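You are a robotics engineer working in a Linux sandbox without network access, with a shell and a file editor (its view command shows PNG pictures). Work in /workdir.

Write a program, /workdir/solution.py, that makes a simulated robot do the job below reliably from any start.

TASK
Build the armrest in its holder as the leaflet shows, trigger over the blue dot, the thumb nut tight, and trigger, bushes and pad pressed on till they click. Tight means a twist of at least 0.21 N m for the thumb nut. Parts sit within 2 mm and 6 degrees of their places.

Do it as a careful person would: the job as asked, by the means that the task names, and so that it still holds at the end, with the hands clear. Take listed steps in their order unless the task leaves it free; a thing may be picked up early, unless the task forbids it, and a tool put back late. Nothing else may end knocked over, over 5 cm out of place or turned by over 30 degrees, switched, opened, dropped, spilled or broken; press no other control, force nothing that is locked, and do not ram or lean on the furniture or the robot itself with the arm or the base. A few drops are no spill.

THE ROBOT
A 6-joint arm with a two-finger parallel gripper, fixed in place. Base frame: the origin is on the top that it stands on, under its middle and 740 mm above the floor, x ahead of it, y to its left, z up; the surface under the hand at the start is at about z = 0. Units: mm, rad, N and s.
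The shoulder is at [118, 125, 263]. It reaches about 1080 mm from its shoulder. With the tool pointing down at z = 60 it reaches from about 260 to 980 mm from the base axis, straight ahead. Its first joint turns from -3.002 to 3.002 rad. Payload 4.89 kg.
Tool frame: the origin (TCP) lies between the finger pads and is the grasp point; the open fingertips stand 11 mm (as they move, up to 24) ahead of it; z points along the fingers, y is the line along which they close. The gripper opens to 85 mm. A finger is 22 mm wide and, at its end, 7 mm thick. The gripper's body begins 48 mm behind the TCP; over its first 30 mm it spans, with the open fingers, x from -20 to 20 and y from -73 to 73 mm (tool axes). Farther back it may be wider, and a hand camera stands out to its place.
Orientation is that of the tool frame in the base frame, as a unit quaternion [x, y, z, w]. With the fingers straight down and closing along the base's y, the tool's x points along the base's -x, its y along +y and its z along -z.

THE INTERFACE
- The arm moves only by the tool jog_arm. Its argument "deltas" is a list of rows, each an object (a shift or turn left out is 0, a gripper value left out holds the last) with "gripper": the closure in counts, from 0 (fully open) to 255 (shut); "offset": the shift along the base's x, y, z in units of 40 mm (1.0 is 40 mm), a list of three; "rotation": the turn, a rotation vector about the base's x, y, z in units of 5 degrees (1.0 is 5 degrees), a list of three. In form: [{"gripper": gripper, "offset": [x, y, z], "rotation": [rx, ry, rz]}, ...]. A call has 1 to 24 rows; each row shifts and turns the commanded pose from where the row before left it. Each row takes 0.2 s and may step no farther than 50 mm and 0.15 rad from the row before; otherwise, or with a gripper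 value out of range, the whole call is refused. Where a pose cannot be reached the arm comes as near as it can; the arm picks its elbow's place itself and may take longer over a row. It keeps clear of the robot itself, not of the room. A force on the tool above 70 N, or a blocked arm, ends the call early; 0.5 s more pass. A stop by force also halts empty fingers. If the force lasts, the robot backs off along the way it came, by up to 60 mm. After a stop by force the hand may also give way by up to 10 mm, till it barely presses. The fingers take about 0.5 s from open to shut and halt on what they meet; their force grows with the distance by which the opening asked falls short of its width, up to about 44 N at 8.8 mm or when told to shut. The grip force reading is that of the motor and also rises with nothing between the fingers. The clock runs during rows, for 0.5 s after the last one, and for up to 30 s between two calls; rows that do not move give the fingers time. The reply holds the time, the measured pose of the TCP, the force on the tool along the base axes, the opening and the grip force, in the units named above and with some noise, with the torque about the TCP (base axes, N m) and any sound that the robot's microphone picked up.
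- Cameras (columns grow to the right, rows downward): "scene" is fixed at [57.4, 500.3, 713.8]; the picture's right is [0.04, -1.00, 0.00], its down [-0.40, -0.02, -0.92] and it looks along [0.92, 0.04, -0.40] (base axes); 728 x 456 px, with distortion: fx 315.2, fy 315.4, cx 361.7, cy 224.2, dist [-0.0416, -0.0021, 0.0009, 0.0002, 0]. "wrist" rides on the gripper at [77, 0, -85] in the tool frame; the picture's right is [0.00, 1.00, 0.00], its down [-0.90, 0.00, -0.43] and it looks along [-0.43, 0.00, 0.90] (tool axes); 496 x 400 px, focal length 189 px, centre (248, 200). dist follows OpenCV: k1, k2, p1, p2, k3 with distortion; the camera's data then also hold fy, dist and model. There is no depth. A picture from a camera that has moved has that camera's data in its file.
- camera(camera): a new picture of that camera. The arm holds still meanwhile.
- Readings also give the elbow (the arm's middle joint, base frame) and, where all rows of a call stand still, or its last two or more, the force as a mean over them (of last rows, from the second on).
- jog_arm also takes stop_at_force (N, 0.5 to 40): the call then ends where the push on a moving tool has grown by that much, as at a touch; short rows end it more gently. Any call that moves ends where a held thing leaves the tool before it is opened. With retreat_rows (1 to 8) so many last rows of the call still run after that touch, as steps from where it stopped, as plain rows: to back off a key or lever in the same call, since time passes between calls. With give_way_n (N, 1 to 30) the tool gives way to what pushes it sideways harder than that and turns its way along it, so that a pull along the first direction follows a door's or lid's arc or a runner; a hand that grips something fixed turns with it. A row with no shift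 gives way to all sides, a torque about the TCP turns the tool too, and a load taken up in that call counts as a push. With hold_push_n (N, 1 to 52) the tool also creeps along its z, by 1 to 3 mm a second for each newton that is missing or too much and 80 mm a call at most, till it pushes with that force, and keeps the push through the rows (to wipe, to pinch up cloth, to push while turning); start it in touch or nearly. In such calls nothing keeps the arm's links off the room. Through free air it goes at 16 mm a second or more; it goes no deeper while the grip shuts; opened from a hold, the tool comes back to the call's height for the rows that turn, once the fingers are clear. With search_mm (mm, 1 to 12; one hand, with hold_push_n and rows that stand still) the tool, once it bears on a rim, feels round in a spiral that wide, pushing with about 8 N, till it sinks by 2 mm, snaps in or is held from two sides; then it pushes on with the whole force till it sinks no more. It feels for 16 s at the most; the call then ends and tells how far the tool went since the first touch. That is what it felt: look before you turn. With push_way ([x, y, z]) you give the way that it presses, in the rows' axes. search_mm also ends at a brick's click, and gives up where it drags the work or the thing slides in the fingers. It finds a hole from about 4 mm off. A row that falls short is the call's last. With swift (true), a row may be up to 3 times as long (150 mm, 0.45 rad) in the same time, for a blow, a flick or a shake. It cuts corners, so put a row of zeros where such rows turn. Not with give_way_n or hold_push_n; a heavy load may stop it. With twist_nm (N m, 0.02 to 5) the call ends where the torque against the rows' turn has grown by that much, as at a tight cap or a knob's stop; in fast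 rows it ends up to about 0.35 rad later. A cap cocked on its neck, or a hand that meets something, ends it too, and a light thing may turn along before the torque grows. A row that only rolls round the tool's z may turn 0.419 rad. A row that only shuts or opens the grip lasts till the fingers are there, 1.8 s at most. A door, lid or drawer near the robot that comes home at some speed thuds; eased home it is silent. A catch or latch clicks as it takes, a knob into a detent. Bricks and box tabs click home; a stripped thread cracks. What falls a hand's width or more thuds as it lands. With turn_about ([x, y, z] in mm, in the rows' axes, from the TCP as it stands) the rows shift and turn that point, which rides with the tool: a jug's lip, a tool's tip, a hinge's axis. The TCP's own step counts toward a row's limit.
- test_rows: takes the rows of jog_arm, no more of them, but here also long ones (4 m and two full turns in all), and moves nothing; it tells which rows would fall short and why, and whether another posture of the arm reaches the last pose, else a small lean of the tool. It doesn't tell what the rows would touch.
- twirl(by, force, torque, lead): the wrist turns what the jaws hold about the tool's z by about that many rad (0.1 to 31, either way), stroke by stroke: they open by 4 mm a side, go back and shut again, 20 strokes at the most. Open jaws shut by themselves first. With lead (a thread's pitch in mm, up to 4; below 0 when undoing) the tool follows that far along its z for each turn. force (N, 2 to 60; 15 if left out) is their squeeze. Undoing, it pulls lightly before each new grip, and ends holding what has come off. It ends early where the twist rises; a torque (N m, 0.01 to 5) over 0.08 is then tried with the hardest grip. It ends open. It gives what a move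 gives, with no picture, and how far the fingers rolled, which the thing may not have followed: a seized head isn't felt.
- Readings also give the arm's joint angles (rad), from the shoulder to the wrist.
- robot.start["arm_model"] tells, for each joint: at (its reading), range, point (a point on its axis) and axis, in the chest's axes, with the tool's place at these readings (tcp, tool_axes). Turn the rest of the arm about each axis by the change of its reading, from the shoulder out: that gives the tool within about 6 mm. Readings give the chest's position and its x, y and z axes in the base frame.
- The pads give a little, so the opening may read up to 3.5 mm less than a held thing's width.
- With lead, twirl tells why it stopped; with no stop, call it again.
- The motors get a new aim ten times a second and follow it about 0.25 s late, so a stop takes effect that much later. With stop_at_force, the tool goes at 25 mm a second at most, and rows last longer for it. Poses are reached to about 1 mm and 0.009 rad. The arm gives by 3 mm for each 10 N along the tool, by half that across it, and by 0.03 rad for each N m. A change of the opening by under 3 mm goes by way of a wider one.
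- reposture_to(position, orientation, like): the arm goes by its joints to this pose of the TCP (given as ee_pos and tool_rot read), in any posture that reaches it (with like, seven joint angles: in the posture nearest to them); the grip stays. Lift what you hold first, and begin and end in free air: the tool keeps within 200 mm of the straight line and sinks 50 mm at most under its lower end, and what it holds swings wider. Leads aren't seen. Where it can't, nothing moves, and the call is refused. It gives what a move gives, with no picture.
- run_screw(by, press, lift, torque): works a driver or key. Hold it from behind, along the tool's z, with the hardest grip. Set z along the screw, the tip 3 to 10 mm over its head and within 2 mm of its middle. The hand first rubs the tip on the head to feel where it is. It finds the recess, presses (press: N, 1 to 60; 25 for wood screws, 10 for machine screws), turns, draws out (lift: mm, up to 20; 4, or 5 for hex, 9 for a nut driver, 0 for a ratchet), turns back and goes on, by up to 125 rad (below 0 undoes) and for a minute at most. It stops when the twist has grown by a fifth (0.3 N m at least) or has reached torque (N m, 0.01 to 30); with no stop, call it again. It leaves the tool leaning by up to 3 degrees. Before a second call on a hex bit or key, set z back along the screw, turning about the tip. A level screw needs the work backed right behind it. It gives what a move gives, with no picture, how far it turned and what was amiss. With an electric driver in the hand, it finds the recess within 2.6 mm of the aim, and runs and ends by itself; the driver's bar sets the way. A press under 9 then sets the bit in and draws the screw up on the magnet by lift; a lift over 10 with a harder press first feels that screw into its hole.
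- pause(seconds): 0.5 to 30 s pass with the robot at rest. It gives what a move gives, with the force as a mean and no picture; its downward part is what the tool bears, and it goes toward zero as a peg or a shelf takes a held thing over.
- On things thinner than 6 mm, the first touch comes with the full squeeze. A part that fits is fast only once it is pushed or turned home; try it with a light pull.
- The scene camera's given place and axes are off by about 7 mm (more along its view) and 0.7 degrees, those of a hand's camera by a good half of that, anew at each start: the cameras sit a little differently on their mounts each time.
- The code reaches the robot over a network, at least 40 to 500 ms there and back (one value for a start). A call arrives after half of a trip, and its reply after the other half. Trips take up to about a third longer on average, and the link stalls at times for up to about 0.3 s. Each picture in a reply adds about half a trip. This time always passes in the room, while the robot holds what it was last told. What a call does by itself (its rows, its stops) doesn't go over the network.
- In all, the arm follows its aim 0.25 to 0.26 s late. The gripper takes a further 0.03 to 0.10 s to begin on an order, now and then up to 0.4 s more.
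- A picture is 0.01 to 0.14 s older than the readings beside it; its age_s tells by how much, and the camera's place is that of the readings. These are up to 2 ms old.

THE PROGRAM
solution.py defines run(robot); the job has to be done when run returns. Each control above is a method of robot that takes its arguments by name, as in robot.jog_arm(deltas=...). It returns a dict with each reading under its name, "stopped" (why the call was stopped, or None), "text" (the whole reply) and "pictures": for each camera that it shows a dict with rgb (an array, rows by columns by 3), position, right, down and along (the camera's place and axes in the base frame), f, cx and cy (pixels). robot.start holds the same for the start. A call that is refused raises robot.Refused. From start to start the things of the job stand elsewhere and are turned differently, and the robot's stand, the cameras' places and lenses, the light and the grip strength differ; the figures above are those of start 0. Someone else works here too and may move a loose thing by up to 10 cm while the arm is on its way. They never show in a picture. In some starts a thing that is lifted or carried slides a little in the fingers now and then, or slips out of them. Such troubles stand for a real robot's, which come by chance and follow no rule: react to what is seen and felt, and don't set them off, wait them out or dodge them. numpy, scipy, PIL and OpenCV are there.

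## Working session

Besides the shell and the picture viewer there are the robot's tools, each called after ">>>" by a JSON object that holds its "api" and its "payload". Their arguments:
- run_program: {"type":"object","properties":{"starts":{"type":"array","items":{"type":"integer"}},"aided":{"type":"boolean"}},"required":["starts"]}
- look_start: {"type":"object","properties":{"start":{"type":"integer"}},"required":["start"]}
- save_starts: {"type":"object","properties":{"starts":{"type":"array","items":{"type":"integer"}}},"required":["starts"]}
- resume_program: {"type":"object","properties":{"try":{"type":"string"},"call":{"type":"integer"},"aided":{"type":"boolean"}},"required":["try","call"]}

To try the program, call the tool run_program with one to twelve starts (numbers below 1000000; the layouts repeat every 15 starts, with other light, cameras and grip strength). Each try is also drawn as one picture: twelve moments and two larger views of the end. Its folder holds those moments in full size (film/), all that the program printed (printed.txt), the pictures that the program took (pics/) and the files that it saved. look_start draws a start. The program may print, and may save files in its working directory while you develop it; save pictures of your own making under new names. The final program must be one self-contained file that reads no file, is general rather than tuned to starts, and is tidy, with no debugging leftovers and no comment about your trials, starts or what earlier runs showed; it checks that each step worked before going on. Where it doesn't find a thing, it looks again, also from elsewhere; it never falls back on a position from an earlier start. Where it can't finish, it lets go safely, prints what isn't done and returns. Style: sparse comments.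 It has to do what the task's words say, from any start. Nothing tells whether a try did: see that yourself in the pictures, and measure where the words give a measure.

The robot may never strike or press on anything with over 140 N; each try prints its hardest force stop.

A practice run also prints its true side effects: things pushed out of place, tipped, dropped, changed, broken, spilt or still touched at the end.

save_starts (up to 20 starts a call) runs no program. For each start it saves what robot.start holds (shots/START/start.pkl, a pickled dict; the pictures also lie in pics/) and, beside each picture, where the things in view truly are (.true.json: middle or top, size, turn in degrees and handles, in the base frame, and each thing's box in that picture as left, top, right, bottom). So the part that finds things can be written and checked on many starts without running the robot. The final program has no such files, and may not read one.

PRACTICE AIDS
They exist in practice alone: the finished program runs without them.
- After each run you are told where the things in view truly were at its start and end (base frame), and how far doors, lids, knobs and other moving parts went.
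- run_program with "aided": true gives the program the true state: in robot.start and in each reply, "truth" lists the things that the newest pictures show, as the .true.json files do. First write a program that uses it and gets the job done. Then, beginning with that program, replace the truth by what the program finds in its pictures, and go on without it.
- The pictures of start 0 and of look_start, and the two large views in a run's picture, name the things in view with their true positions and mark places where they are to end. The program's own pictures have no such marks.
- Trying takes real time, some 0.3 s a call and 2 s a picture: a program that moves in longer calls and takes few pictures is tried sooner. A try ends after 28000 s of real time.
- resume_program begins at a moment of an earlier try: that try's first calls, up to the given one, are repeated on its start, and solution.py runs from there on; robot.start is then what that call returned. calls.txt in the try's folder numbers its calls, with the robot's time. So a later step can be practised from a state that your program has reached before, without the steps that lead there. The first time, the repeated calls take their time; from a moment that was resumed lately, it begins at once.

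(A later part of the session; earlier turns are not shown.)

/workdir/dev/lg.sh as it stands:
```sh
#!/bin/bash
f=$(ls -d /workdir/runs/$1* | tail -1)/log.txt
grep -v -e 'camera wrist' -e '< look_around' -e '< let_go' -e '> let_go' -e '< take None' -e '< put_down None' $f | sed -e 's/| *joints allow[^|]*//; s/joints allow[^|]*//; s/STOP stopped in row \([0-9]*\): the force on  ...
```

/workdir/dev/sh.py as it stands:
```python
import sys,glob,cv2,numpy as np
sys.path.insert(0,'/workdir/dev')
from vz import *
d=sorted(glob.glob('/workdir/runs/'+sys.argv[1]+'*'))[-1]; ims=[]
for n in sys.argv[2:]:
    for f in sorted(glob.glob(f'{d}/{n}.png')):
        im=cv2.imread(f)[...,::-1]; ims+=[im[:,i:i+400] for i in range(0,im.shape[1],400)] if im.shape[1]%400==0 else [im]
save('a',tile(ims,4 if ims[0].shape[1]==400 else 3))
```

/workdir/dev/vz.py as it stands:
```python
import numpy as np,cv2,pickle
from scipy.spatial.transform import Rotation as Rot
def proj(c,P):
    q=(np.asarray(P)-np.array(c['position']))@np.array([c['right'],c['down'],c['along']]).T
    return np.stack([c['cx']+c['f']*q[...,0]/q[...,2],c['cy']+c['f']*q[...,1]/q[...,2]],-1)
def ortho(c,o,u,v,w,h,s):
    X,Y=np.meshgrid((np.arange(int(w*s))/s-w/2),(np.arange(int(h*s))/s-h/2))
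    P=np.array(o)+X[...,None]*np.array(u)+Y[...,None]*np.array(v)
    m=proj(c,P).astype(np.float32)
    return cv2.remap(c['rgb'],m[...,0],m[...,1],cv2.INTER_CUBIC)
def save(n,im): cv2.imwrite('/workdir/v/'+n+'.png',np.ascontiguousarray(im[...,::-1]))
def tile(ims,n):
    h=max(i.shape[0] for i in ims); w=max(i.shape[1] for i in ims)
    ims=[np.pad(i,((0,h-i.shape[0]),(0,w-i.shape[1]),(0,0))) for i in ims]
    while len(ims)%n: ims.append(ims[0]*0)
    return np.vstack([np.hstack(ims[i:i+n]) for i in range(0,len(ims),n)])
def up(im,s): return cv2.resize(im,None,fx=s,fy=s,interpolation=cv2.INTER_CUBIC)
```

```bash
cd /workdir && dev/lg.sh 026_start30 170 | tail -60
```

```text
< clear_way False cpu3
> drag <ball plunger [725.95,156.99,6.19] up[55.5,4.1]+ yaw139.4>
< drag False 
> clear_way <ball plunger [725.95,156.99,6.19] up[55.5,4.1]+ yaw139.4> [733.4,157.5,8] function 0
< clear_way False 
< set_aside False cpu3
! try_step SETBACK the hand cannot get at the ball plunger
> recover 
< recover None 
> try_step seat(ball plunger,-28.0)
> study <ball plunger [725.95,156.99,6.19] up[55.5,4.1]+ yaw139.4>
#328 1r d=[-1.1,-0.3,1.5] g0 -> t661.8 p[684.8,148.3,69.1] F[-0.2,0.8,-0.1] w85.3 
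#330 14r d=[16.4,-27.8,0.1] g0 -> t665.4 p[701,120.5,68.9] F[0.8,0.6,0] w85.3 
< recognise True <ball plunger [725.68,157.27,6.63] up[56.1,3.8]+ yaw127.8> support 0.70 cpu1
< study [2] cpu1
< plan_build None 
> set_aside <ball plunger [725.68,157.27,6.63] up[56.1,3.8]+ yaw127.8> [2]
< plan_aside None cpu1
> clear_way <ball plunger [725.68,157.27,6.63] up[56.1,3.8]+ yaw127.8> [733.2,157.8,8.1] function 0
< plan_aside None cpu1
< plan_aside None cpu1
< plan_aside None 
< plan_aside None cpu1
< plan_aside None cpu1
< clear_way False cpu3
> drag <ball plunger [725.68,157.27,6.63] up[56.1,3.8]+ yaw127.8>
< drag False 
> clear_way <ball plunger [725.68,157.27,6.63] up[56.1,3.8]+ yaw127.8> [733.2,157.8,8.1] function 0
< clear_way False 
< set_aside False cpu4
! try_step SETBACK the hand cannot get at the ball plunger
> recover 
< recover None 
> try_step seat(ball plunger,-28.0)
> study <ball plunger [725.68,157.27,6.63] up[56.1,3.8]+ yaw127.8>
#332 1r d=[0,0.2,0.3] g0 -> t671.8 p[700.6,120.8,70.2] F[0.2,0,-0.2] w85.3 
#334 14r d=[-15.5,27.5,-1] g0 -> t675.5 p[684.9,148.4,69.3] F[0.3,0,-0.7] w85.3 
< recognise True <ball plunger [725.62,156.98,5.96] up[55.7,6]+ yaw128.8> support 0.67 cpu1
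< study [2] cpu1
< plan_build None 
> set_aside <ball plunger [725.62,156.98,5.96] up[55.7,6]+ yaw128.8> [2]
< plan_aside None cpu1
> clear_way <ball plunger [725.62,156.98,5.96] up[55.7,6]+ yaw128.8> [733.1,157.8,7.6] function 0
< plan_aside None cpu1
< plan_aside None cpu1
< plan_aside None cpu1
< plan_aside None cpu1
< plan_aside None cpu1
< clear_way False cpu4
> drag <ball plunger [725.62,156.98,5.96] up[55.7,6]+ yaw128.8>
< drag False 
> clear_way <ball plunger [725.62,156.98,5.96] up[55.7,6]+ yaw128.8> [733.1,157.8,7.6] function 0
< clear_way False 
< set_aside False cpu5
! try_step SETBACK the hand cannot get at the ball plunger
> recover 
< recover None 
> recover 
< recover None 
#336 6r d=[0,0,230.8] g0 -> t683.7 p[685.6,149.6,298.6] F[0.5,1.1,-0.5] w85.3 
```

```bash
cd /workdir && dev/lg.sh 026_start30 150 | grep -v '^#' | head -120; ls runs/026_start30/pics | tail -3
```

```text
> survey 
walls [[ 0.01 1. 0. 361.8 ]
[ -1. 0.01 0. 1491.77]] lens [-0.97 0.13 2.34]
<leaflet [780.79,-241.16,0] yaw-179.6>
<parts board [600.55,38.59,0] yaw-175.9>
<sleeve board [1048.7,109.61,0] yaw-175.0>
<carton [1251.33,-229.34,0] yaw-175.9>
<grease tin [370.32,-230.74,0] yaw99.8>
<arm pad [912.49,195.67,7.99] up[-7.8,1.2]+ yaw105.1>
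<sleeve [1122.02,52.34,12] yaw111.6>
<holder [810.92,160.71,0] yaw0.0>
<swivel plate [719.72,-98.74,8.68] up[-3.4,28.9]- yaw-173.3>
<column [901.95,-74.71,0] yaw-154.5>
<glide ring [504.88,111.9,23.8] yaw107.6>
<pad bush [499.36,-82.91,11.8] yaw71.8>
<pad bush [687.73,222.02,-0.2] yaw87.5>
<thumb nut [728.17,221.85,13.91] up[31.5,-47.9]- yaw33.4>
<trigger [603.49,165.14,-0.3] yaw89.1>
<ball plunger [724.47,32.31,11.7] yaw77.6>
<ball plunger [730.2,156.9,-0.3] yaw80.5>
<washer [690.14,50.03,23.8] yaw77.9>
< survey [3] cpu33
< find_dot None True <holder [810.92,160.71,0] yaw0.0>
==== checkpoint column after call 35 cpu 34
> try_step seat(column,0)
> clear_site 
< plan_aside Plan(c5.4 w12 pt[0,0,8] tcp[-3.8,0,29.6] lean30/30 open23.0/30.0 goal[544.91,285.74,0.2] yaw20.0) 
< plan_aside Plan(c4.2 w12 pt[0,0,8] tcp[1.4,0,31.8] lean15/15 open30.0/30.0 goal[545.11,315.74,0.2] yaw20.0) 
< plan_aside Plan(c8.8 w28 pt[0,0,6] tcp[17.7,0,23.7] lean47/45 open46.0/46.0 goal[455.89,436.32,2.8] yaw20.0) cpu2
< plan_aside Plan(c7.0 w28 pt[0,0,6] tcp[-15.9,0,21.9] lean45/45 open46.0/46.0 goal[545.11,315.74,2.8] yaw20.0) cpu1
> set_aside <arm pad [912.49,195.67,7.99] up[-7.8,1.2]+ yaw105.1>
> study <arm pad [912.49,195.67,7.99] up[-7.8,1.2]+ yaw105.1>
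< recognise True <arm pad [912.5,195.26,7.97] up[-8.4,0.8]+ yaw105.0> support 0.65 cpu1
< study [2] cpu1
< plan_aside Plan(c1.7 w56 pt[0,0,14] tcp[0,0,30.6] lean8/0 open74.0/74.0 goal[515.31,345.93,0.5] yaw0.0) 
> take <arm pad [912.5,195.26,7.97] up[-8.4,0.8]+ yaw105.0> Plan(c1.7 w56 pt[0,0,14] tcp[0,0,30.6] lean8/0 open74.0/74.0 goal[515.31,345.93,0.5] yaw0.
> lose <arm pad [912.89,194.95,32.74] up[-8.6,0.7]+ yaw-75.2> [910.7,195.1,47.1]
< lose None 
! set_aside SETBACK the arm pad slipped out of the fingers
! clear_site SETBACK the arm pad slipped out of the fingers
! try_step SETBACK the arm pad slipped out of the fingers
> recover 
< recover None 
> try_step seat(column,0)
> seek arm pad
< recognise True <arm pad [913.7,195.52,7.96] up[-11.4,0.2]+ yaw104.5> support 0.67
< seek <arm pad [913.7,195.52,7.96] up[-11.4,0.2]+ yaw104.5> cpu1
> clear_site 
< plan_aside Plan(c5.4 w12 pt[0,0,8] tcp[-3.8,0,29.6] lean30/30 open23.0/30.0 goal[544.91,285.74,0.2] yaw20.0) 
< plan_aside Plan(c4.2 w12 pt[0,0,8] tcp[1.4,0,31.8] lean15/15 open30.0/30.0 goal[545.11,315.74,0.2] yaw20.0) 
< plan_aside Plan(c8.8 w28 pt[0,0,6] tcp[17.7,0,23.7] lean47/45 open46.0/46.0 goal[455.89,436.32,2.8] yaw20.0) cpu2
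< plan_aside Plan(c7.0 w28 pt[0,0,6] tcp[-15.9,0,21.9] lean45/45 open46.0/46.0 goal[545.11,315.74,2.8] yaw20.0) cpu1
> set_aside <arm pad [913.7,195.52,7.96] up[-11.4,0.2]+ yaw104.5>
> study <arm pad [913.7,195.52,7.96] up[-11.4,0.2]+ yaw104.5>
< recognise True <arm pad [913.6,195.53,7.93] up[-11.6,0.1]+ yaw104.5> support 0.67
< study [2] cpu1
< plan_aside Plan(c1.8 w56 pt[0,0,14] tcp[0,0,30.6] lean12/0 open74.0/74.0 goal[515.31,345.93,0.5] yaw0.0) 
> take <arm pad [913.6,195.53,7.93] up[-11.6,0.1]+ yaw104.5> Plan(c1.8 w56 pt[0,0,14] tcp[0,0,30.6] lean12/0 open74.0/74.0 goal[515.31,345.93,0.5] yaw
> put_down [515.31,345.93,0.5] yaw0.0
< check_load View held [0.37,0,31.84] up[-0.1,0]- yaw179.9 nominal [0,0,30.6] up[0,0]- yaw180.0 support 0.45
< set_aside True cpu1
< plan_aside Plan(c0.0 w30 pt[0,0,8] tcp[0,0,27.3] lean0/0 open48.0/48.0 goal[245.31,347.68,0.3] yaw40.0) 
< plan_aside Plan(c0.0 w30 pt[0,0,8] tcp[0,0,27.3] lean0/0 open48.0/48.0 goal[245.31,347.68,0.3] yaw40.0) 
< plan_aside Plan(c0.0 w12 pt[0,0,8] tcp[0,0,28.6] lean0/0 open30.0/30.0 goal[336.09,467.1,0.2] yaw40.0) 
< plan_aside Plan(c0.0 w12 pt[0,0,8] tcp[0,0,28.6] lean0/0 open30.0/30.0 goal[336.09,467.1,0.2] yaw40.0) 
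< plan_aside Plan(c2.5 w24 pt[0,0,1.25] tcp[0,0,22] lean0/0 open42.0/42.0 goal[486.28,496.12,2.8] yaw40.0) 
< plan_aside Plan(c2.5 w24 pt[0,0,1.25] tcp[0,0,22] lean0/0 open42.0/42.0 goal[486.28,496.12,2.8] yaw40.0) 
< plan_aside Plan(c0.4 w24 pt[0,0,39] tcp[0,0,59.3] lean0/0 open42.0/42.0 goal[275.12,317.49,0.2] yaw0.0) 
< plan_aside Plan(c0.4 w24 pt[0,0,39] tcp[0,0,59.3] lean0/0 open42.0/42.0 goal[275.12,317.49,0.2] yaw0.0) 
< plan_aside None cpu1
< plan_aside None cpu1
> set_aside <swivel plate [716.41,-99.35,9.96] up[-4.6,28.7]- yaw-170.8>
> study <swivel plate [716.41,-99.35,9.96] up[-4.6,28.7]- yaw-170.8>
< recognise True <swivel plate [723.21,-78.17,15.68] up[-1.9,23.2]- yaw-175.5> support 0.76 cpu1
< study [2] cpu1
< plan_aside None cpu1
> clear_way <swivel plate [723.21,-78.17,15.68] up[-1.9,23.2]- yaw-175.5> [722.9,-74.6,7.5] function 0
< plan_aside None cpu1
< plan_aside None cpu1
< plan_aside None cpu1
< clear_way False cpu3
> drag <swivel plate [723.21,-78.17,15.68] up[-1.9,23.2]- yaw-175.5>
< drag False 
> clear_way <swivel plate [723.21,-78.17,15.68] up[-1.9,23.2]- yaw-175.5> [722.9,-74.6,7.5] function 0
< clear_way False 
< set_aside False cpu5
< plan_aside Plan(c9.2 w8 pt[0,0,102] tcp[0,12.8,114.8] lean45/45 open26.0/26.0 goal[752.47,398.8,0.5] yaw60.0) 
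< plan_aside Plan(c9.2 w8 pt[0,0,102] tcp[0,12.8,114.8] lean45/45 open26.0/26.0 goal[752.47,398.8,0.5] yaw60.0) 
< clear_site None cpu15
> study <column [901.95,-74.71,0] yaw-154.5>
< recognise True <column [901.65,-74.41,0] yaw-153.0> support 0.61
< study [2] cpu1
< plan_build Plan(c0.2 w21 pt[0,0,105] tcp[0,0,113.9] lean0/0 open39.0/39.0 goal[810.92,160.71,8] yaw0.0) 
> take <column [901.65,-74.41,0] yaw-153.0> Plan(c0.2 w21 pt[0,0,105] tcp[0,0,113.9] lean0/0 open39.0/39.0 goal[810.92,160.71,8] yaw0.0) [2]
> insert seat(column,0)
< check_load View held [0.63,-0.05,114.3] up[-0.3,0]- yaw179.9 nominal [0,0,113.9] up[0,0]- yaw180.0 support 0.56
< follow None <holder [810.92,160.71,0] yaw0.0>
< check_load View held [0.98,0,114.43] up[-0.5,-0.1]- yaw180.0 nominal [0,0,113.9] up[0,0]- yaw180.0 support 0.65
< follow None <holder [810.92,160.71,0] yaw0.0>
> feel_in seat(column,0) 0.00
< height 37.95 
< height 0.55 
< height 0.55 
< feel_in True 
< insert None 
> sits <column [811.11,160.16,8.55] up[0.3,0.1]+ yaw-0.2> seat(column,0)
< follow None <holder [810.92,160.71,0] yaw0.0>
< sits True <column [810.51,160.59,8.57] up[0.2,-0.1]+ yaw-0.2> [[-0.22,-0.24,0.57],0.3] support 0.70
< try_step True cpu18
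==== checkpoint sleeve after call 120 cpu 57
> try_step seat(sleeve,0)
> clear_site 
< plan_aside Plan(c5.4 w12 pt[0,0,8] tcp[-3.8,0,29.6] lean30/30 open23.0/30.0 goal[336.09,467.1,0.2] yaw40.0) 
< plan_aside Plan(c4.2 w12 pt[0,0,8] tcp[1.4,0,31.8] lean15/15 open30.0/30.0 goal[336.09,467.1,0.2] yaw40.0) 
< plan_aside Plan(c8.8 w28 pt[0,0,6] tcp[17.7,0,23.7] lean47/45 open46.0/46.0 goal[245.31,347.68,2.8] yaw40.0) cpu1
< plan_aside Plan(c8.8 w28 pt[0,0,6] tcp[17.7,0,23.7] lean47/45 open46.0/46.0 goal[245.31,347.68,2.8] yaw40.0) cpu2
< plan_aside Plan(c0.0 w30 pt[0,0,8] tcp[0,0,27.3] lean0/0 open48.0/48.0 goal[245.31,347.68,0.3] yaw40.0) 
< plan_aside Plan(c0.0 w30 pt[0,0,8] tcp[0,0,27.3] lean0/0 open48.0/48.0 goal[245.31,347.68,0.3] yaw40.0) 
< plan_aside Plan(c0.5 w12 pt[0,0,8] tcp[0,0,28.6] lean10/0 open30.0/30.0 goal[336.09,467.1,0.2] yaw40.0) 
< plan_aside Plan(c0.5 w12 pt[0,0,8] tcp[0,0,28.6] lean10/0 open30.0/30.0 goal[336.09,467.1,0.2] yaw40.0) 
376_wrist.png
378_wrist.json
378_wrist.png
```

```bash
cd /workdir && ls runs/026_start30/o*; python3 dev/sh.py 026_start30 o089_recog o093_recog 'o29*' 'o33*'
```

```text
runs/026_start30/o039_recog.png
runs/026_start30/o063_recog.png
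runs/026_start30/o067_recog.png
runs/026_start30/o080_load.png
runs/026_start30/o089_recog.png
runs/026_start30/o093_recog.png
runs/026_start30/o106_load.png
runs/026_start30/o108_load.png
runs/026_start30/o119_sits.png
runs/026_start30/o124_recog.png
runs/026_start30/o128_recog.png
runs/026_start30/o152_recog.png
runs/026_start30/o170_recog.png
runs/026_start30/o174_recog.png
runs/026_start30/o178_recog.png
runs/026_start30/o191_load.png
runs/026_start30/o200_recog.png
runs/026_start30/o213_recog.png
runs/026_start30/o217_recog.png
runs/026_start30/o230_load.png
runs/026_start30/o232_load.png
runs/026_start30/o248_sits.png
runs/026_start30/o253_recog.png
runs/026_start30/o266_load.png
runs/026_start30/o268_load.png
runs/026_start30/o273_load.png
runs/026_start30/o285_sits.png
runs/026_start30/o291_recog.png
runs/026_start30/o295_recog.png
runs/026_start30/o299_recog.png
runs/026_start30/o303_recog.png
runs/026_start30/o307_recog.png
runs/026_start30/o311_recog.png
runs/026_start30/o315_recog.png
runs/026_start30/o319_recog.png
runs/026_start30/o323_recog.png
runs/026_start30/o327_recog.png
runs/026_start30/o331_recog.png
runs/026_start30/o335_recog.png
```

View /workdir/v/a.png

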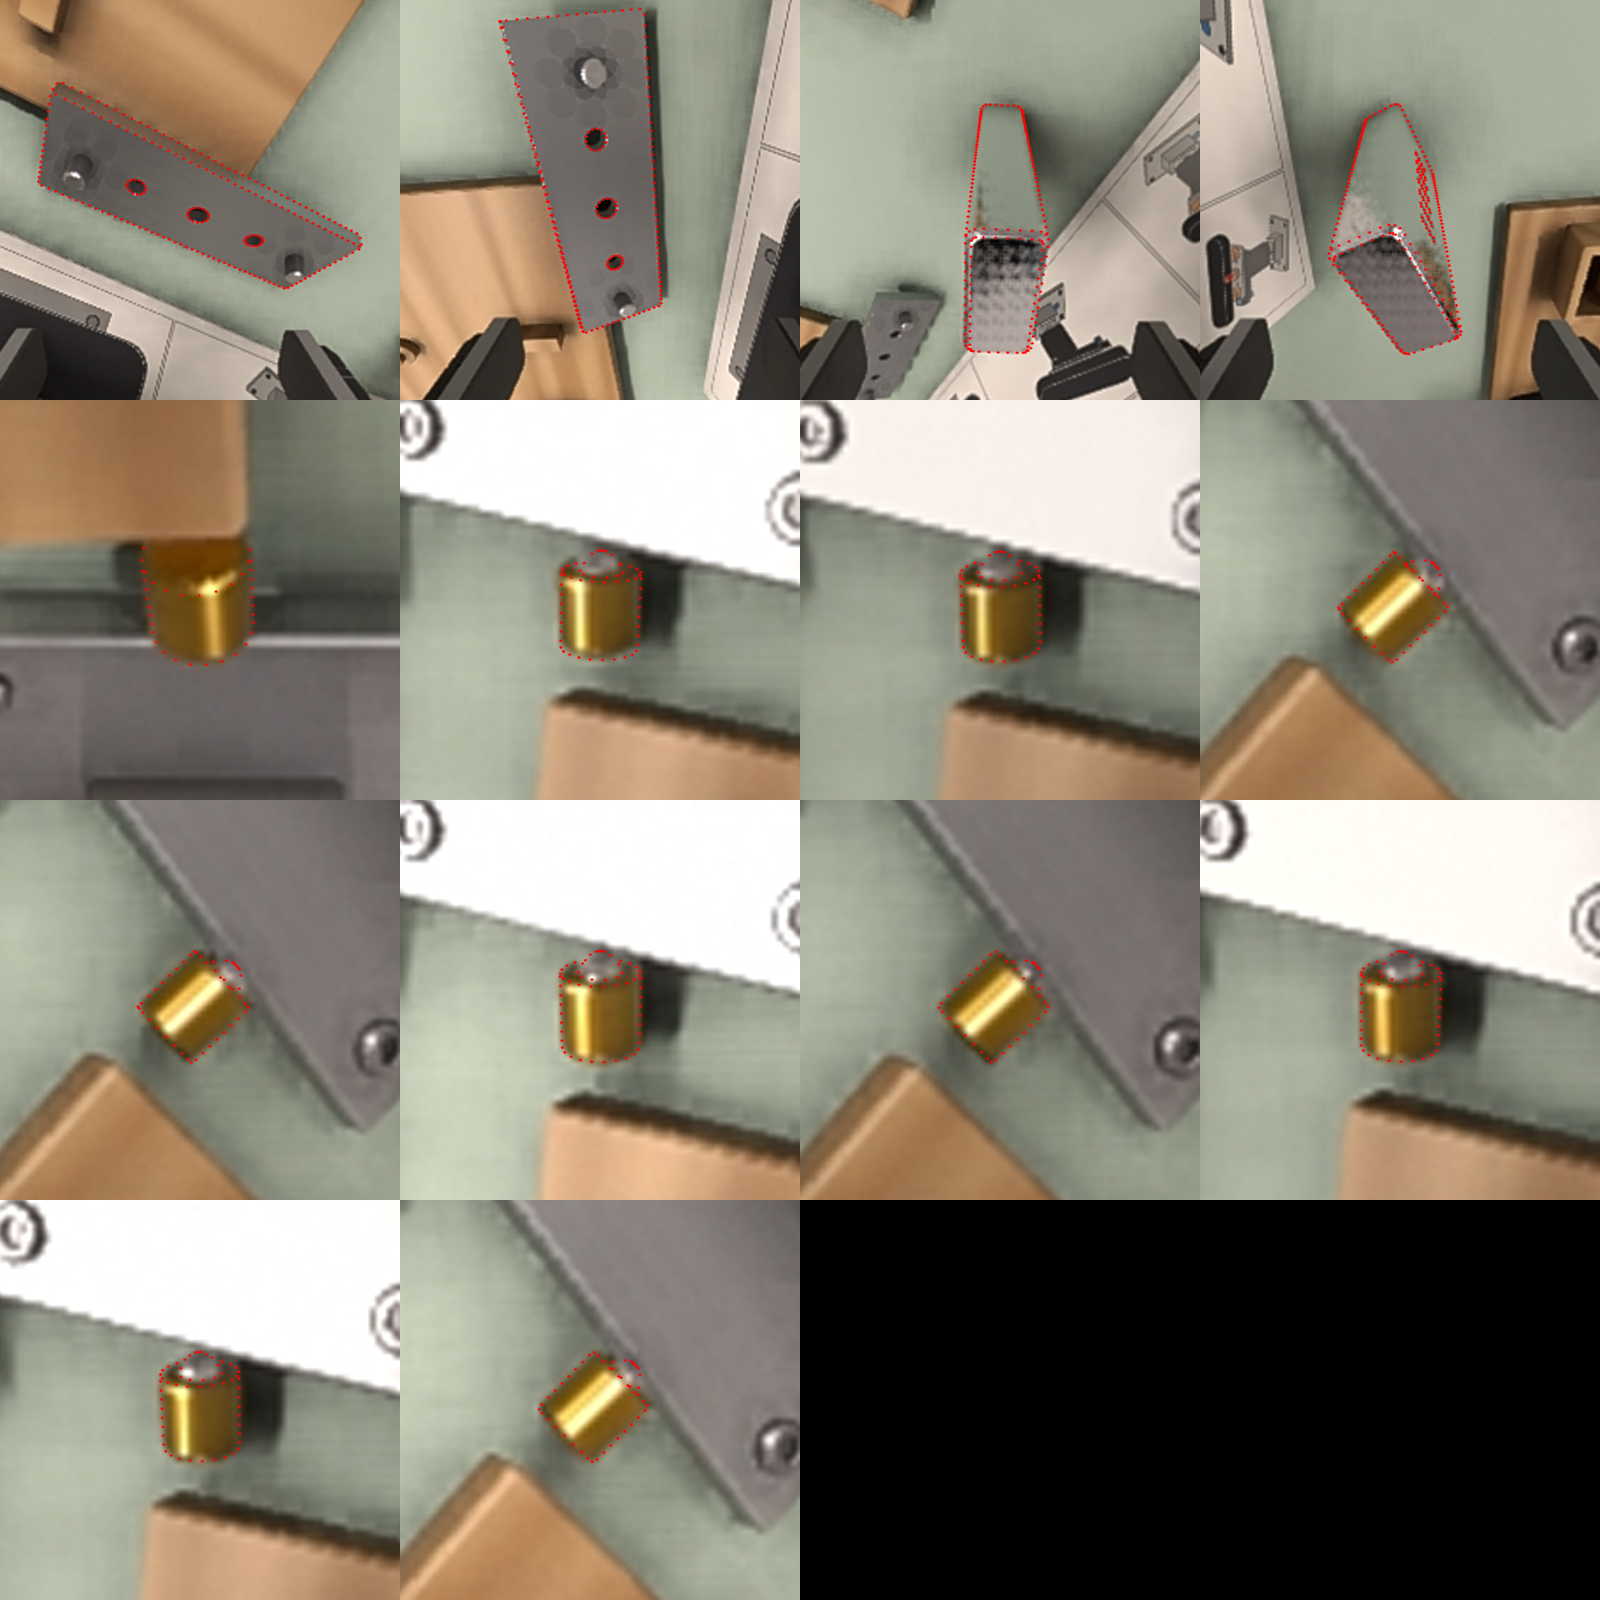

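```bash
cd /workdir && for d in runs/02[0-6]*; do echo "== $d $(grep -c '> take' $d/log.txt) takes: $(grep '> take' $d/log.txt | sed 's/.*take <\([a-z ]*\) .*/\1/' | sort | uniq -c | tr -s ' \n' ' ')"; grep -e '> lose' -e '< seek' $d/log.txt | sed 's/^ *//; s/, /,/g' | cut -c1-110; done 2>/dev/null
```

```text
== runs/020_start15 0 takes: 
== runs/020_start16 0 takes: 
== runs/020_start17 0 takes: 
== runs/020_start18 0 takes: 
== runs/020_start19 0 takes: 
== runs/020_start20 0 takes: 
== runs/020_start21 0 takes: 
== runs/020_start22 0 takes: 
== runs/021_start23 0 takes: 
== runs/021_start24 0 takes: 
== runs/021_start25 0 takes: 
== runs/021_start26 0 takes: 
== runs/021_start27 0 takes: 
== runs/021_start28 0 takes: 
== runs/021_start29 0 takes: 
== runs/022_start37 0 takes: 
== runs/022_start38 0 takes: 
== runs/023_start37 2 takes:  1 column 1 pad bush 
> lose <column [512.63,-239.23,8.92] up[-0.9,-0.3]+ yaw-0.6> [511.7,-239.5,68.9]
== runs/023_start38 18 takes:  2 ball plunger 1 column 1 glide ring 1 sleeve 1 swivel plate 2 trigger 10 washer 
> lose <washer [523.64,264.25,197.75] up[0.6,-0.1]+ yaw18.8> [523.7,264.2,199.0]
< seek <washer [584.64,264.84,-0.2] up[0.0,0.0]+ yaw40.0>  cpu3
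== runs/024_start38 0 takes: 
== runs/025_start38 18 takes:  10 arm pad 2 pad bush 5 thumb nut 1 washer 
== runs/026_start30 7 takes:  2 arm pad 1 column 3 sleeve 1 trigger 
> lose <arm pad [912.89,194.95,32.74] up[-8.6,0.7]+ yaw-75.2> [910.7,195.1,47.1]
< seek <arm pad [913.7,195.52,7.96] up[-11.4,0.2]+ yaw104.5>  cpu1
> lose <sleeve [1120.09,116.38,87.9] up[1.1,-35.7]+ yaw65.4> [1129.2,99.2,145.1]
< seek <sleeve [1106.67,44.72,28.61] up[-55.8,-12.5]+ yaw102.6>  cpu11
> lose <sleeve [749.52,402.07,-0.03] up[-0.1,0.1]+ yaw19.8> [771.6,410.2,55.7]
< seek <sleeve [774.69,397.25,22.98] up[42.9,4.3]+ yaw5.2>  cpu3
== runs/026_start31 20 takes:  1 arm pad 2 ball plunger 1 column 1 glide ring 1 sleeve 12 swivel plate 2 trigger 
> lose <swivel plate [808.16,109.93,188.35] up[-14.9,0.2]+ yaw0.5> [805.8,110.0,196.9]
< seek <swivel plate [810.17,111.01,150.64] up[4.9,0.2]+ yaw1.6>  cpu8
== runs/026_start32 32 takes:  1 arm pad 2 ball plunger 1 column 1 glide ring 13 sleeve 12 swivel plate 1 thumb nut 1 trigger 
> lose <sleeve [715.12,375.27,34.3] up[-1.1,0.1]+ yaw20.4> [736.2,383.6,90.3]
< seek <sleeve [873.9,269.68,24.38] up[55.7,-10.3]+ yaw77.5>  cpu21
> lose <sleeve [832.0,299.84,133.69] up[55.5,-3.0]+ yaw81.1> [889.3,318.5,138.1]
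< seek <sleeve [942.07,318.64,21.73] up[40.6,-36.0]+ yaw-127.9>  cpu3
> lose <swivel plate [808.94,160.06,192.56] up[0.4,0.7]+ yaw-0.3> [809.0,160.2,201.5]
< seek <swivel plate [810.29,105.6,5.58] up[0.3,-14.3]+ yaw-179.6>  cpu6
> lose <swivel plate [759.49,135.55,224.86] up[1.5,-12.0]+ yaw2.1> [759.7,133.7,233.6]
< seek <swivel plate [619.31,114.84,35.41] up[-0.0,0.0]- yaw115.2>  cpu3
> lose <swivel plate [323.44,253.52,43.53] up[-0.5,-0.1]- yaw177.9> [323.4,253.5,34.6]
< seek <swivel plate [327.24,271.19,17.55] up[-1.6,-28.3]- yaw-3.0>  cpu2
== runs/026_start33 15 takes:  4 ball plunger 1 column 1 glide ring 1 sleeve 6 swivel plate 1 trigger 1 washer 
> lose <swivel plate [586.8,55.45,25.05] up[-0.0,-0.1]+ yaw39.6> [586.8,55.4,34.0]
< seek <swivel plate [586.72,54.81,-0.2] up[-0.0,0.0]+ yaw39.8>  cpu2
> lose <swivel plate [586.72,54.81,-0.2] up[-0.0,0.0]+ yaw39.8> [586.7,54.8,8.7]
< seek <swivel plate [586.79,2.11,-0.2] up[0.0,-0.0]+ yaw38.0>  cpu2
> lose <swivel plate [530.89,118.74,187.6] up[1.0,1.6]+ yaw45.2> [531.0,119.0,196.5]
< seek <swivel plate [530.07,118.87,150.91] up[3.5,4.8]+ yaw46.3>  cpu14
> lose <washer [531.22,119.63,157.84] up[0.2,0.5]+ yaw45.2> [531.2,119.6,159.1]
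== runs/026_start34 13 takes:  2 arm pad 2 ball plunger 1 column 1 glide ring 2 pad bush 1 sleeve 1 swivel plate 1 thumb nut 1 trigger 1 washer 
== runs/026_start35 14 takes:  2 arm pad 2 ball plunger 1 column 1 glide ring 2 pad bush 1 sleeve 1 swivel plate 2 thumb nut 1 trigger 1 washer 
== runs/026_start36 21 takes:  10 arm pad 2 ball plunger 1 column 1 glide ring 2 pad bush 1 sleeve 1 swivel plate 1 thumb nut 1 trigger 1 washer 
> lose <arm pad [809.94,209.35,195.06] up[0.2,0.3]+ yaw0.7> [810.0,209.4,209.6]
< seek <arm pad [717.5,280.34,-0.53] up[1.1,-2.3]+ yaw35.4>  cpu2
> lose <arm pad [540.1,364.68,183.04] up[0.2,0.4]+ yaw-0.1> [540.1,364.8,197.5]
< seek <arm pad [593.61,302.6,-1.84] up[-0.7,2.0]+ yaw15.5>  cpu1
== runs/026_start39 13 takes:  1 arm pad 2 ball plunger 1 column 1 glide ring 3 pad bush 1 sleeve 1 swivel plate 1 thumb nut 1 trigger 1 washer 
```

```bash
cd /workdir && dev/lg.sh 026_start33 190 | grep -n -e checkpoint -e SETBACK -e 'STOP ' -e '< sits' | head -60
```

```text
48:==== checkpoint column after call 42 cpu 34
126:#101 4r d=[0,0,25] g255 {'saf': 20} -> t202.7 p[586.4,56.1,47] F[0.9,0.4,1.4] w0.0 gf33.6 STOP stopped in row 4: the held thing left the tool; the commanded pose is 
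129:! set_aside SETBACK the swivel plate slipped out of the fingers
130:! clear_site SETBACK the swivel plate slipped out of the fingers
131:! try_step SETBACK the swivel plate slipped out of the fingers
155:! study SETBACK the swivel plate is not where it was
156:! set_aside SETBACK the swivel plate is not where it was
157:! clear_site SETBACK the swivel plate is not where it was
158:! try_step SETBACK the swivel plate is not where it was
232:< sits True <column [530.54,118.98,8.19] up[0.1,0.3]+ yaw44.8> [[-0.29,-0.17,0.19],0.42] support 0.64
235:==== checkpoint sleeve after call 165 cpu 52
291:< sits True <sleeve [531.3,119.12,56.9] up[-0.1,0.2]+ yaw45.4> [[0.18,-0.08,-0.13],0.42] support 0.85
294:==== checkpoint trigger after call 197 cpu 57
343:< sits True <trigger [586.62,175.44,109.69] up[0.4,0]+ yaw45.5> [[-0.1,-0.17,-0.16],0.53] support 0.65
346:==== checkpoint ball plunger after call 232 cpu 59
389:< sits True <ball plunger [510.56,98.76,136.07] up[0.1,0.2]+ yaw45.0> [[0,-0.11,0.45],0.11] support 0.33
392:==== checkpoint ball plunger after call 263 cpu 61
435:< sits True <ball plunger [550.32,138.81,136.04] up[0.1,0]+ yaw45.6> [[0.17,0.02,0.65],0.24] support 0.72
438:==== checkpoint glide ring after call 294 cpu 63
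481:< sits True <glide ring [530.59,118.81,144.56] up[-0.4,0.3]+ yaw45.2> [[0.16,-0.06,0.33],0.56] support 0.68 cpu1
484:==== checkpoint swivel plate after call 325 cpu 65
534:< sits False <swivel plate [531,118.69,150.09] up[3.2,2.7]+ yaw45.2> [[0.56,0.58,1.94],4.2] support 0.70
584:< sits False <swivel plate [530.87,118.33,150.97] up[3.6,3.4]+ yaw45.5> [[0.97,0.1,2.86],5.04] support 0.78
634:< sits False <swivel plate [531.27,118.64,150.25] up[2.8,2.8]+ yaw45.2> [[0.97,0.12,2.24],4.21] support 0.65
661:#432 1r d=[-1.7,-1.1,18.3] g255 -> t706.3 p[530.9,120,210.3] F[0.5,-0.8,0.4] w0.1 gf31.3 STOP stopped in row 1: the held thing left the tool; the commanded pose is 
664:! insert SETBACK the swivel plate slipped out of the fingers
665:! try_step SETBACK the swivel plate slipped out of the fingers
743:< sits True <swivel plate [530.82,118.93,149.38] up[2.3,2.5]+ yaw45.3> [[0.7,0.53,1.47],3.75] support 0.62
746:==== checkpoint washer after call 501 cpu 96
794:< sits False <washer [531.22,119.63,157.84] up[0.2,0.5]+ yaw45.2> [[0.6,0.83,2.82],0.6] support 0.52
803:! study SETBACK the washer is not where it was
804:! try_step SETBACK the washer is not where it was
861:! seek SETBACK the washer is not to be found
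862:! try_step SETBACK the washer is not to be found
894:! seek SETBACK the washer is not to be found
895:! try_step SETBACK the washer is not to be found
925:! seek SETBACK the washer is not to be found
926:! try_step SETBACK the washer is not to be found
958:! seek SETBACK the washer is not to be found
959:! try_step SETBACK the washer is not to be found
993:! seek SETBACK the washer is not to be found
994:! try_step SETBACK the washer is not to be found
1018:! seek SETBACK the washer is not to be found
1019:! try_step SETBACK the washer is not to be found
1044:! seek SETBACK the washer is not to be found
1045:! try_step SETBACK the washer is not to be found
1077:! seek SETBACK the washer is not to be found
1078:! try_step SETBACK the washer is not to be found
1098:#939 15r d=[8.2,-133.1,-150.3] g0 -> t1744.1 p[571.6,-353.7,77.3] F[-1.4,0.2,-0.1] w85.5 STOP stopped in row 15: the force on the tool passed its limit at 70 N (the | stops so far: 1,the har
1100:#941 10r d=[33.8,44.8,-96.7] g0 -> t1752.4 p[607.2,-310.1,88.4] F[-0.4,0.8,1.6] w85.5 STOP stopped in row 10: the force on the tool passed its limit at 70 N (the | stops so far: 2,the hardes
1107:! seek SETBACK the washer is not to be found
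1108:! try_step SETBACK the washer is not to be found
1142:! seek SETBACK the washer is not to be found
1143:! try_step SETBACK the washer is not to be found
```

```bash
cd /workdir && dev/lg.sh 026_start33 170 | sed -n '1,47p;346,392p;1092,1104p'; python3 dev/sh.py 026_start33 'o26*_sits' 'o29*_sits' 'o53*_sits' 'o53*_recog' 'o50*_sits'
```

```text
> survey 
#1 2r d=[0,0,58] g0 -> t1.2 p[434.1,-379,330.7] F[0.7,-0.1,0.5] w85.5 
#2 14r d=[148.5,582.7,69.3] g0 -> t5.4 p[582.9,203.5,400.7] F[0.4,0.1,0.1] w85.5 
#4 9r d=[-161.2,-230.8,107.3] g0 -> t8.4 p[422.3,-27.2,507] F[-0.1,1.1,-0.5] w85.5 
#6 18r d=[211.3,-70.4,16] g0 -> t13.7 p[633,-97.7,522.8] F[-0.1,-0.3,-0.6] w85.5 
#8 15r d=[151.5,513.6,-38.1] g0 -> t17.7 p[784,417.4,485.2] F[0.2,-0.1,-0.1] w85.5 
#10 11r d=[-251.1,-15.1,14.8] g0 -> t20.8 p[534,401,499.6] F[-0.5,-0.1,0.5] w85.5 
#12 11r d=[277.9,-168.9,-314.6] g0 -> t25.5 p[812.2,231.9,184.9] F[1.1,0.5,-0.3] w85.5 
#14 14r d=[151,-104.9,7.9] g0 -> t29.2 p[962.1,127.7,193.5] F[-1.3,-0.1,0.2] w85.5 
#16 16r d=[26.4,-12.5,-23.8] g0 -> t33.3 p[988.8,114.2,168.6] F[-0.7,0.7,-0.5] w85.5 
#18 24r d=[-279.8,52.3,22.4] g0 -> t39.2 p[709,166.7,191.2] F[0,0.5,-0.3] w85.5 
#19 5r d=[-87.8,6,-9.8] g0 -> t40.8 p[620.6,172.9,182.3] F[-0.3,0.1,0.1] w85.5 
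#21 7r d=[-113.6,-112.2,10.6] g0 -> t43.1 p[506.9,60.6,192.8] F[0.4,0.4,-0.2] w85.5 
#23 11r d=[-88.1,-213.7,-11.6] g0 -> t46.2 p[418.6,-153.6,181.1] F[-0.5,-0.4,0.2] w85.5 
#25 11r d=[-62.1,-81.6,-11.4] g0 -> t49.4 p[356.6,-234.5,170] F[-0.8,-0.5,0.8] w85.5 
#27 6r d=[198.4,67.6,37.9] g0 -> t51.6 p[556,-168.1,208.1] F[-0.1,0.5,0] w85.5 
#29 12r d=[292.4,353.4,-38.4] g0 -> t55.7 p[847.9,184.5,169.7] F[-0.1,-0.7,0] w85.5 
#31 24r d=[-361.4,-528.7,41.6] g0 -> t61.5 p[485.7,-343.3,210.3] F[-0.9,-0.2,-0.6] w85.5 
#32 2r d=[0,0,-30] g0 -> t63.3 p[485.8,-342.9,180.1] F[0.2,-0.5,-0.6] w85.5 
#34 12r d=[44.8,465.2,-61.7] g0 -> t95.5 p[531.3,123.4,120] F[-0.3,0.1,0.3] w85.5 
#36 12r d=[-26.5,43.3,-17.2] g0 -> t98.9 p[505.3,165.1,102.3] F[0.1,0.1,-0.6] w85.5 
#38 24r d=[3.5,-44.8,13.6] g0 -> t104.6 p[508.6,120.5,115.6] F[-0.6,0.7,-0.4] w85.5 
#40 9r d=[0.6,36.8,-7] g0 -> t107.4 p[508.3,157.4,108.9] F[0.1,0.4,0.2] w85.5 
walls [[ -0.71 -0.71 -0. 1137.89]
[ 0.71 0.71 0. 210.16]
[ -0.71 0.71 0. 826.76]] lens [-2.41 -2.36 8.46]
<leaflet [757.45,-222.49,0] yaw-136.0>
<parts board [449.3,-143.54,0] yaw-140.1>
<sleeve board [834.28,233.09,0] yaw-123.8>
<carton [1118.26,154.95,0] yaw49.1>
<grease tin [496.52,-469.4,0] yaw56.0>
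<arm pad [710.27,327.5,6.76] up[-3.2,5.6]+ yaw170.2>
<sleeve [940.11,216.62,12] yaw-114.2>
<holder [530.92,119.49,0] yaw45.0>
<swivel plate [586.57,55.02,-0.2] yaw39.4>
<column [770.49,137.41,12] yaw152.4>
<glide ring [328.92,-139.83,23.8] yaw33.5>
<pad bush [394.69,-270.06,11.8] yaw40.8>
<pad bush [213.18,-126.21,-0.2] yaw48.2>
<thumb nut [563.55,-145.99,11.8] yaw50.9>
<trigger [573.71,258.71,-0.3] yaw98.4>
<ball plunger [491.48,95.21,7.7] yaw47.0>
<ball plunger [547.72,99.09,7.7] yaw58.9>
<washer [515.25,-81.76,23.8] yaw56.8>
< survey [4] cpu33
< find_dot None True <holder [530.92,119.49,0] yaw45.0>
#42 1r d=[0,0,0] g0 -> t109.3 p[508.4,157.4,108.8] F[0.2,-0.8,-0.9] w85.5 
==== checkpoint ball plunger after call 232 cpu 59
> try_step seat(ball plunger,-28.0)
> study <ball plunger [365.34,292.1,-0.18] up[0,-0.1]+ yaw40.0>
#233 12r d=[-240.7,71.7,-114.7] g0 -> t433.9 p[329.8,293.5,45] F[0.2,1,1.2] w85.4 
#235 20r d=[65.2,16.6,-0.5] g0 -> t439.0 p[395.9,309.3,44.1] F[0.1,0.4,-0.2] w85.4 
< recognise True <ball plunger [365.61,292.3,-0.3] yaw49.3> support 0.67
< study [2] cpu1
< plan_build Plan(c0.7 w12 pt[0,0,8] tcp[0,0,28.6] lean0/0 open30.0/30.0 goal[510.91,98.84,140.24] up[-0.1,0.1]+ yaw15.3) 
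> take <ball plunger [365.61,292.3,-0.3] yaw49.3> Plan(c0.7 w12 pt[0,0,8] tcp[0,0,28.6] lean0/0 open30.0/30.0 goal[510.91,98.84,140.24] up[-0.1,0.1]+ yaw15.3) [2]
#237 2r d=[-30.6,-16.3,19.2] g0 -> t440.9 p[364.4,292.9,63] F[0.6,0.4,-0.4] w85.4 
#238 1r d=[0,0,0] g164 -> t442.1 p[364.6,292.8,63.1] F[0.1,0.5,0.1] w30.5 
#240 2r d=[0.8,0.1,-4.8] g164 -> t443.5 p[365.8,293.3,58.9] F[-0.1,0.4,0.6] w30.5 
#241 6r d=[-0.4,-0.4,-28.6] g164 {'saf': 6} -> t445.3 p[365.9,293.5,29.9] F[0.5,-0.2,0.1] w30.5 
#242 2r d=[-0.5,-0.6,-1.6] g164 -> t446.4 p[364.9,292.3,28] F[-0.5,-0.9,-0.3] w30.5 
#243 1r d=[0.3,0.3,0.2] g164 -> t447.2 p[364.9,292.4,28] F[-0.5,0.8,0.5] w30.5 
#244 1r d=[0.2,0.2,0.1] g164 -> t448.1 p[365,292.3,28] F[0.6,-0.1,-0.7] w30.5 
#245 1r d=[0,0,0] g255 -> t449.1 p[365.5,292.7,28] F[-0.8,0.3,-0.6] w11.9 gf40.3 
#246 2r d=[0,0,0] g255 -> t450.2 p[365.6,292.7,28] F[0.9,-0.2,-0.7] w11.9 gf40.6 
#247 4r d=[0,0,25] g255 {'saf': 20} -> t451.8 p[365.3,292.6,53.3] F[-0.2,0.4,-0.5] w11.9 gf41.2 
> insert seat(ball plunger,-28.0)
#248 14r d=[144.6,-193.2,143.9] g255 -> t455.4 p[511,99.6,197.2] F[0.9,-0.2,-0.2] w11.9 gf40.9 
< check_load View held [-0.62,0.01,30.22] up[-0.1,0]- yaw180.0 nominal [0,0,28.6] up[0,0]- yaw180.0 support 0.47
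< follow None <sleeve [530.17,118.95,56.94] up[0.2,0]+ yaw45.2>
#250 3r d=[-1.2,0,-13.9] g255 -> t456.9 p[509,99.6,183.2] F[0.7,0.8,-0.2] w11.9 gf40.4 
< check_load View held [-0.65,0,30.2] up[0,0]- yaw180.0 nominal [0,0,28.6] up[0,0]- yaw180.0 support 0.48
< follow None <sleeve [530.04,118.92,56.91] up[0.3,-0.1]+ yaw45.2>
#252 2r d=[0.9,-0.2,-4] g255 -> t458.3 p[510.1,99.7,179.1] F[0,-0.3,-0.1] w11.9 gf40.9 
#253 1r d=[-0.1,-0.2,0.1] g255 -> t459.1 p[510.1,99.6,179.2] F[0.1,-0.3,0.8] w11.9 gf41.2 
#254 1r d=[-0.1,-0.1,0] g255 -> t460.0 p[510.1,99.6,179.2] F[0.3,0,0.5] w11.9 gf40.6 
> feel_in seat(ball plunger,-28.0) 5.00
< height 13.70 
#255 3r d=[0,0,-8.7] g255 {'saf': 4} -> t461.5 p[509.3,98.9,172] F[-0.3,-0.8,-0.2] w11.9 gf40.9 STOPF3| 
< height 6.50 
< height 6.50 
< feel_in True 
< insert None 
#256 1r d=[0,0,0] g164 -> t462.6 p[509.3,98.9,171.9] F[-0.1,1,-0.2] w30.7 
#257 3r d=[0.3,-0.2,35] g164 -> t463.8 p[510,99.2,207.6] F[1,0.4,-0.6] w30.7 
> sits <ball plunger [509.98,98.55,141.77] up[0.5,-0.3]+ yaw15.2> seat(ball plunger,-28.0)
#258 1r d=[0,0,0] g0 -> t465.1 p[509.9,99.2,207.3] F[0.4,0.1,-0.7] w85.4 
#259 3r d=[30.4,17.7,-27.4] g0 -> t466.5 p[540,117,180.3] F[0.1,0.3,-0.4] w85.4 
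#261 16r d=[7.2,-44.7,-16] g0 -> t470.7 p[547.8,71.6,164.2] F[0.1,0.5,0.3] w85.4 
< follow None <sleeve [530.06,118.61,57.22] up[0.1,0.1]+ yaw45.3>
< sits True <ball plunger [510.56,98.76,136.07] up[0.1,0.2]+ yaw45.0> [[0,-0.11,0.45],0.11] support 0.33
< try_step True cpu2
#263 1r d=[0,0,0] g0 -> t471.8 p[547.7,71.6,164.4] F[0.7,0,-0.8] w85.4 
==== checkpoint ball plunger after call 263 cpu 61
#927 7r d=[60.6,248.4,0.4] g0 -> t1718.7 p[781.3,466.7,192.9] F[-0.3,0.8,-0.9] w85.5 
#929 11r d=[189.3,-416.6,0] g0 -> t1721.9 p[970.3,48.5,193.7] F[-0.5,-0.3,-0.3] w85.5 
#931 4r d=[4.4,172.7,-0.8] g0 -> t1723.8 p[974.4,221.6,192.4] F[0.2,1,0.4] w85.5 
#933 13r d=[-179.8,341.4,-22.6] g0 -> t1727.4 p[794.5,564.2,169.1] F[0.1,-0.1,0.1] w85.5 
#935 20r d=[-83.1,-736.2,38.9] g0 -> t1733.1 p[712.4,-172,208.3] F[0.1,0.9,-0.2] w85.5 
#937 16r d=[-151.3,-43.6,-15.4] g0 -> t1738.1 p[559.8,-216.9,193.9] F[-0.9,-0.5,0.3] w85.5 
#939 15r d=[8.2,-133.1,-150.3] g0 -> t1744.1 p[571.6,-353.7,77.3] F[-1.4,0.2,-0.1] w85.5 STOP stopped in row 15: the force on the tool passed its limit at 70 N (the | sto
#940 24r d=[0,0,70] g0 -> t1749.7 p[572.2,-354.4,148] F[0.5,0.2,-0.4] w85.5 | stops so far: 1,the hardest at 70 N
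#941 10r d=[33.8,44.8,-96.7] g0 -> t1752.4 p[607.2,-310.1,88.4] F[-0.4,0.8,1.6] w85.5 STOP stopped in row 10: the force on the tool passed its limit at 70 N (the | stops 
#942 2r d=[-17.3,-7.7,8.1] g0 -> t1753.5 p[590.3,-318.3,96.9] F[-0.5,0.4,-0.3] w85.5 | stops so far: 2,the hardest at 70 N
#944 13r d=[-13.6,12,-1.7] g0 -> t1757.2 p[576.5,-305.5,95.2] F[-0.9,1.1,0.2] w85.5 | stops so far: 2,the hardest at 70 N
< recognise False <washer [585.28,-321.33,3.94] yaw42.9> support 0.02 cpu1
#946 20r d=[-18.5,8.5,-68.1] g0 -> t1764.4 p[558.7,-296.6,26.7] F[0.6,0.3,0.5] w85.5 | stops so far: 2,the hardest at 70 N
```

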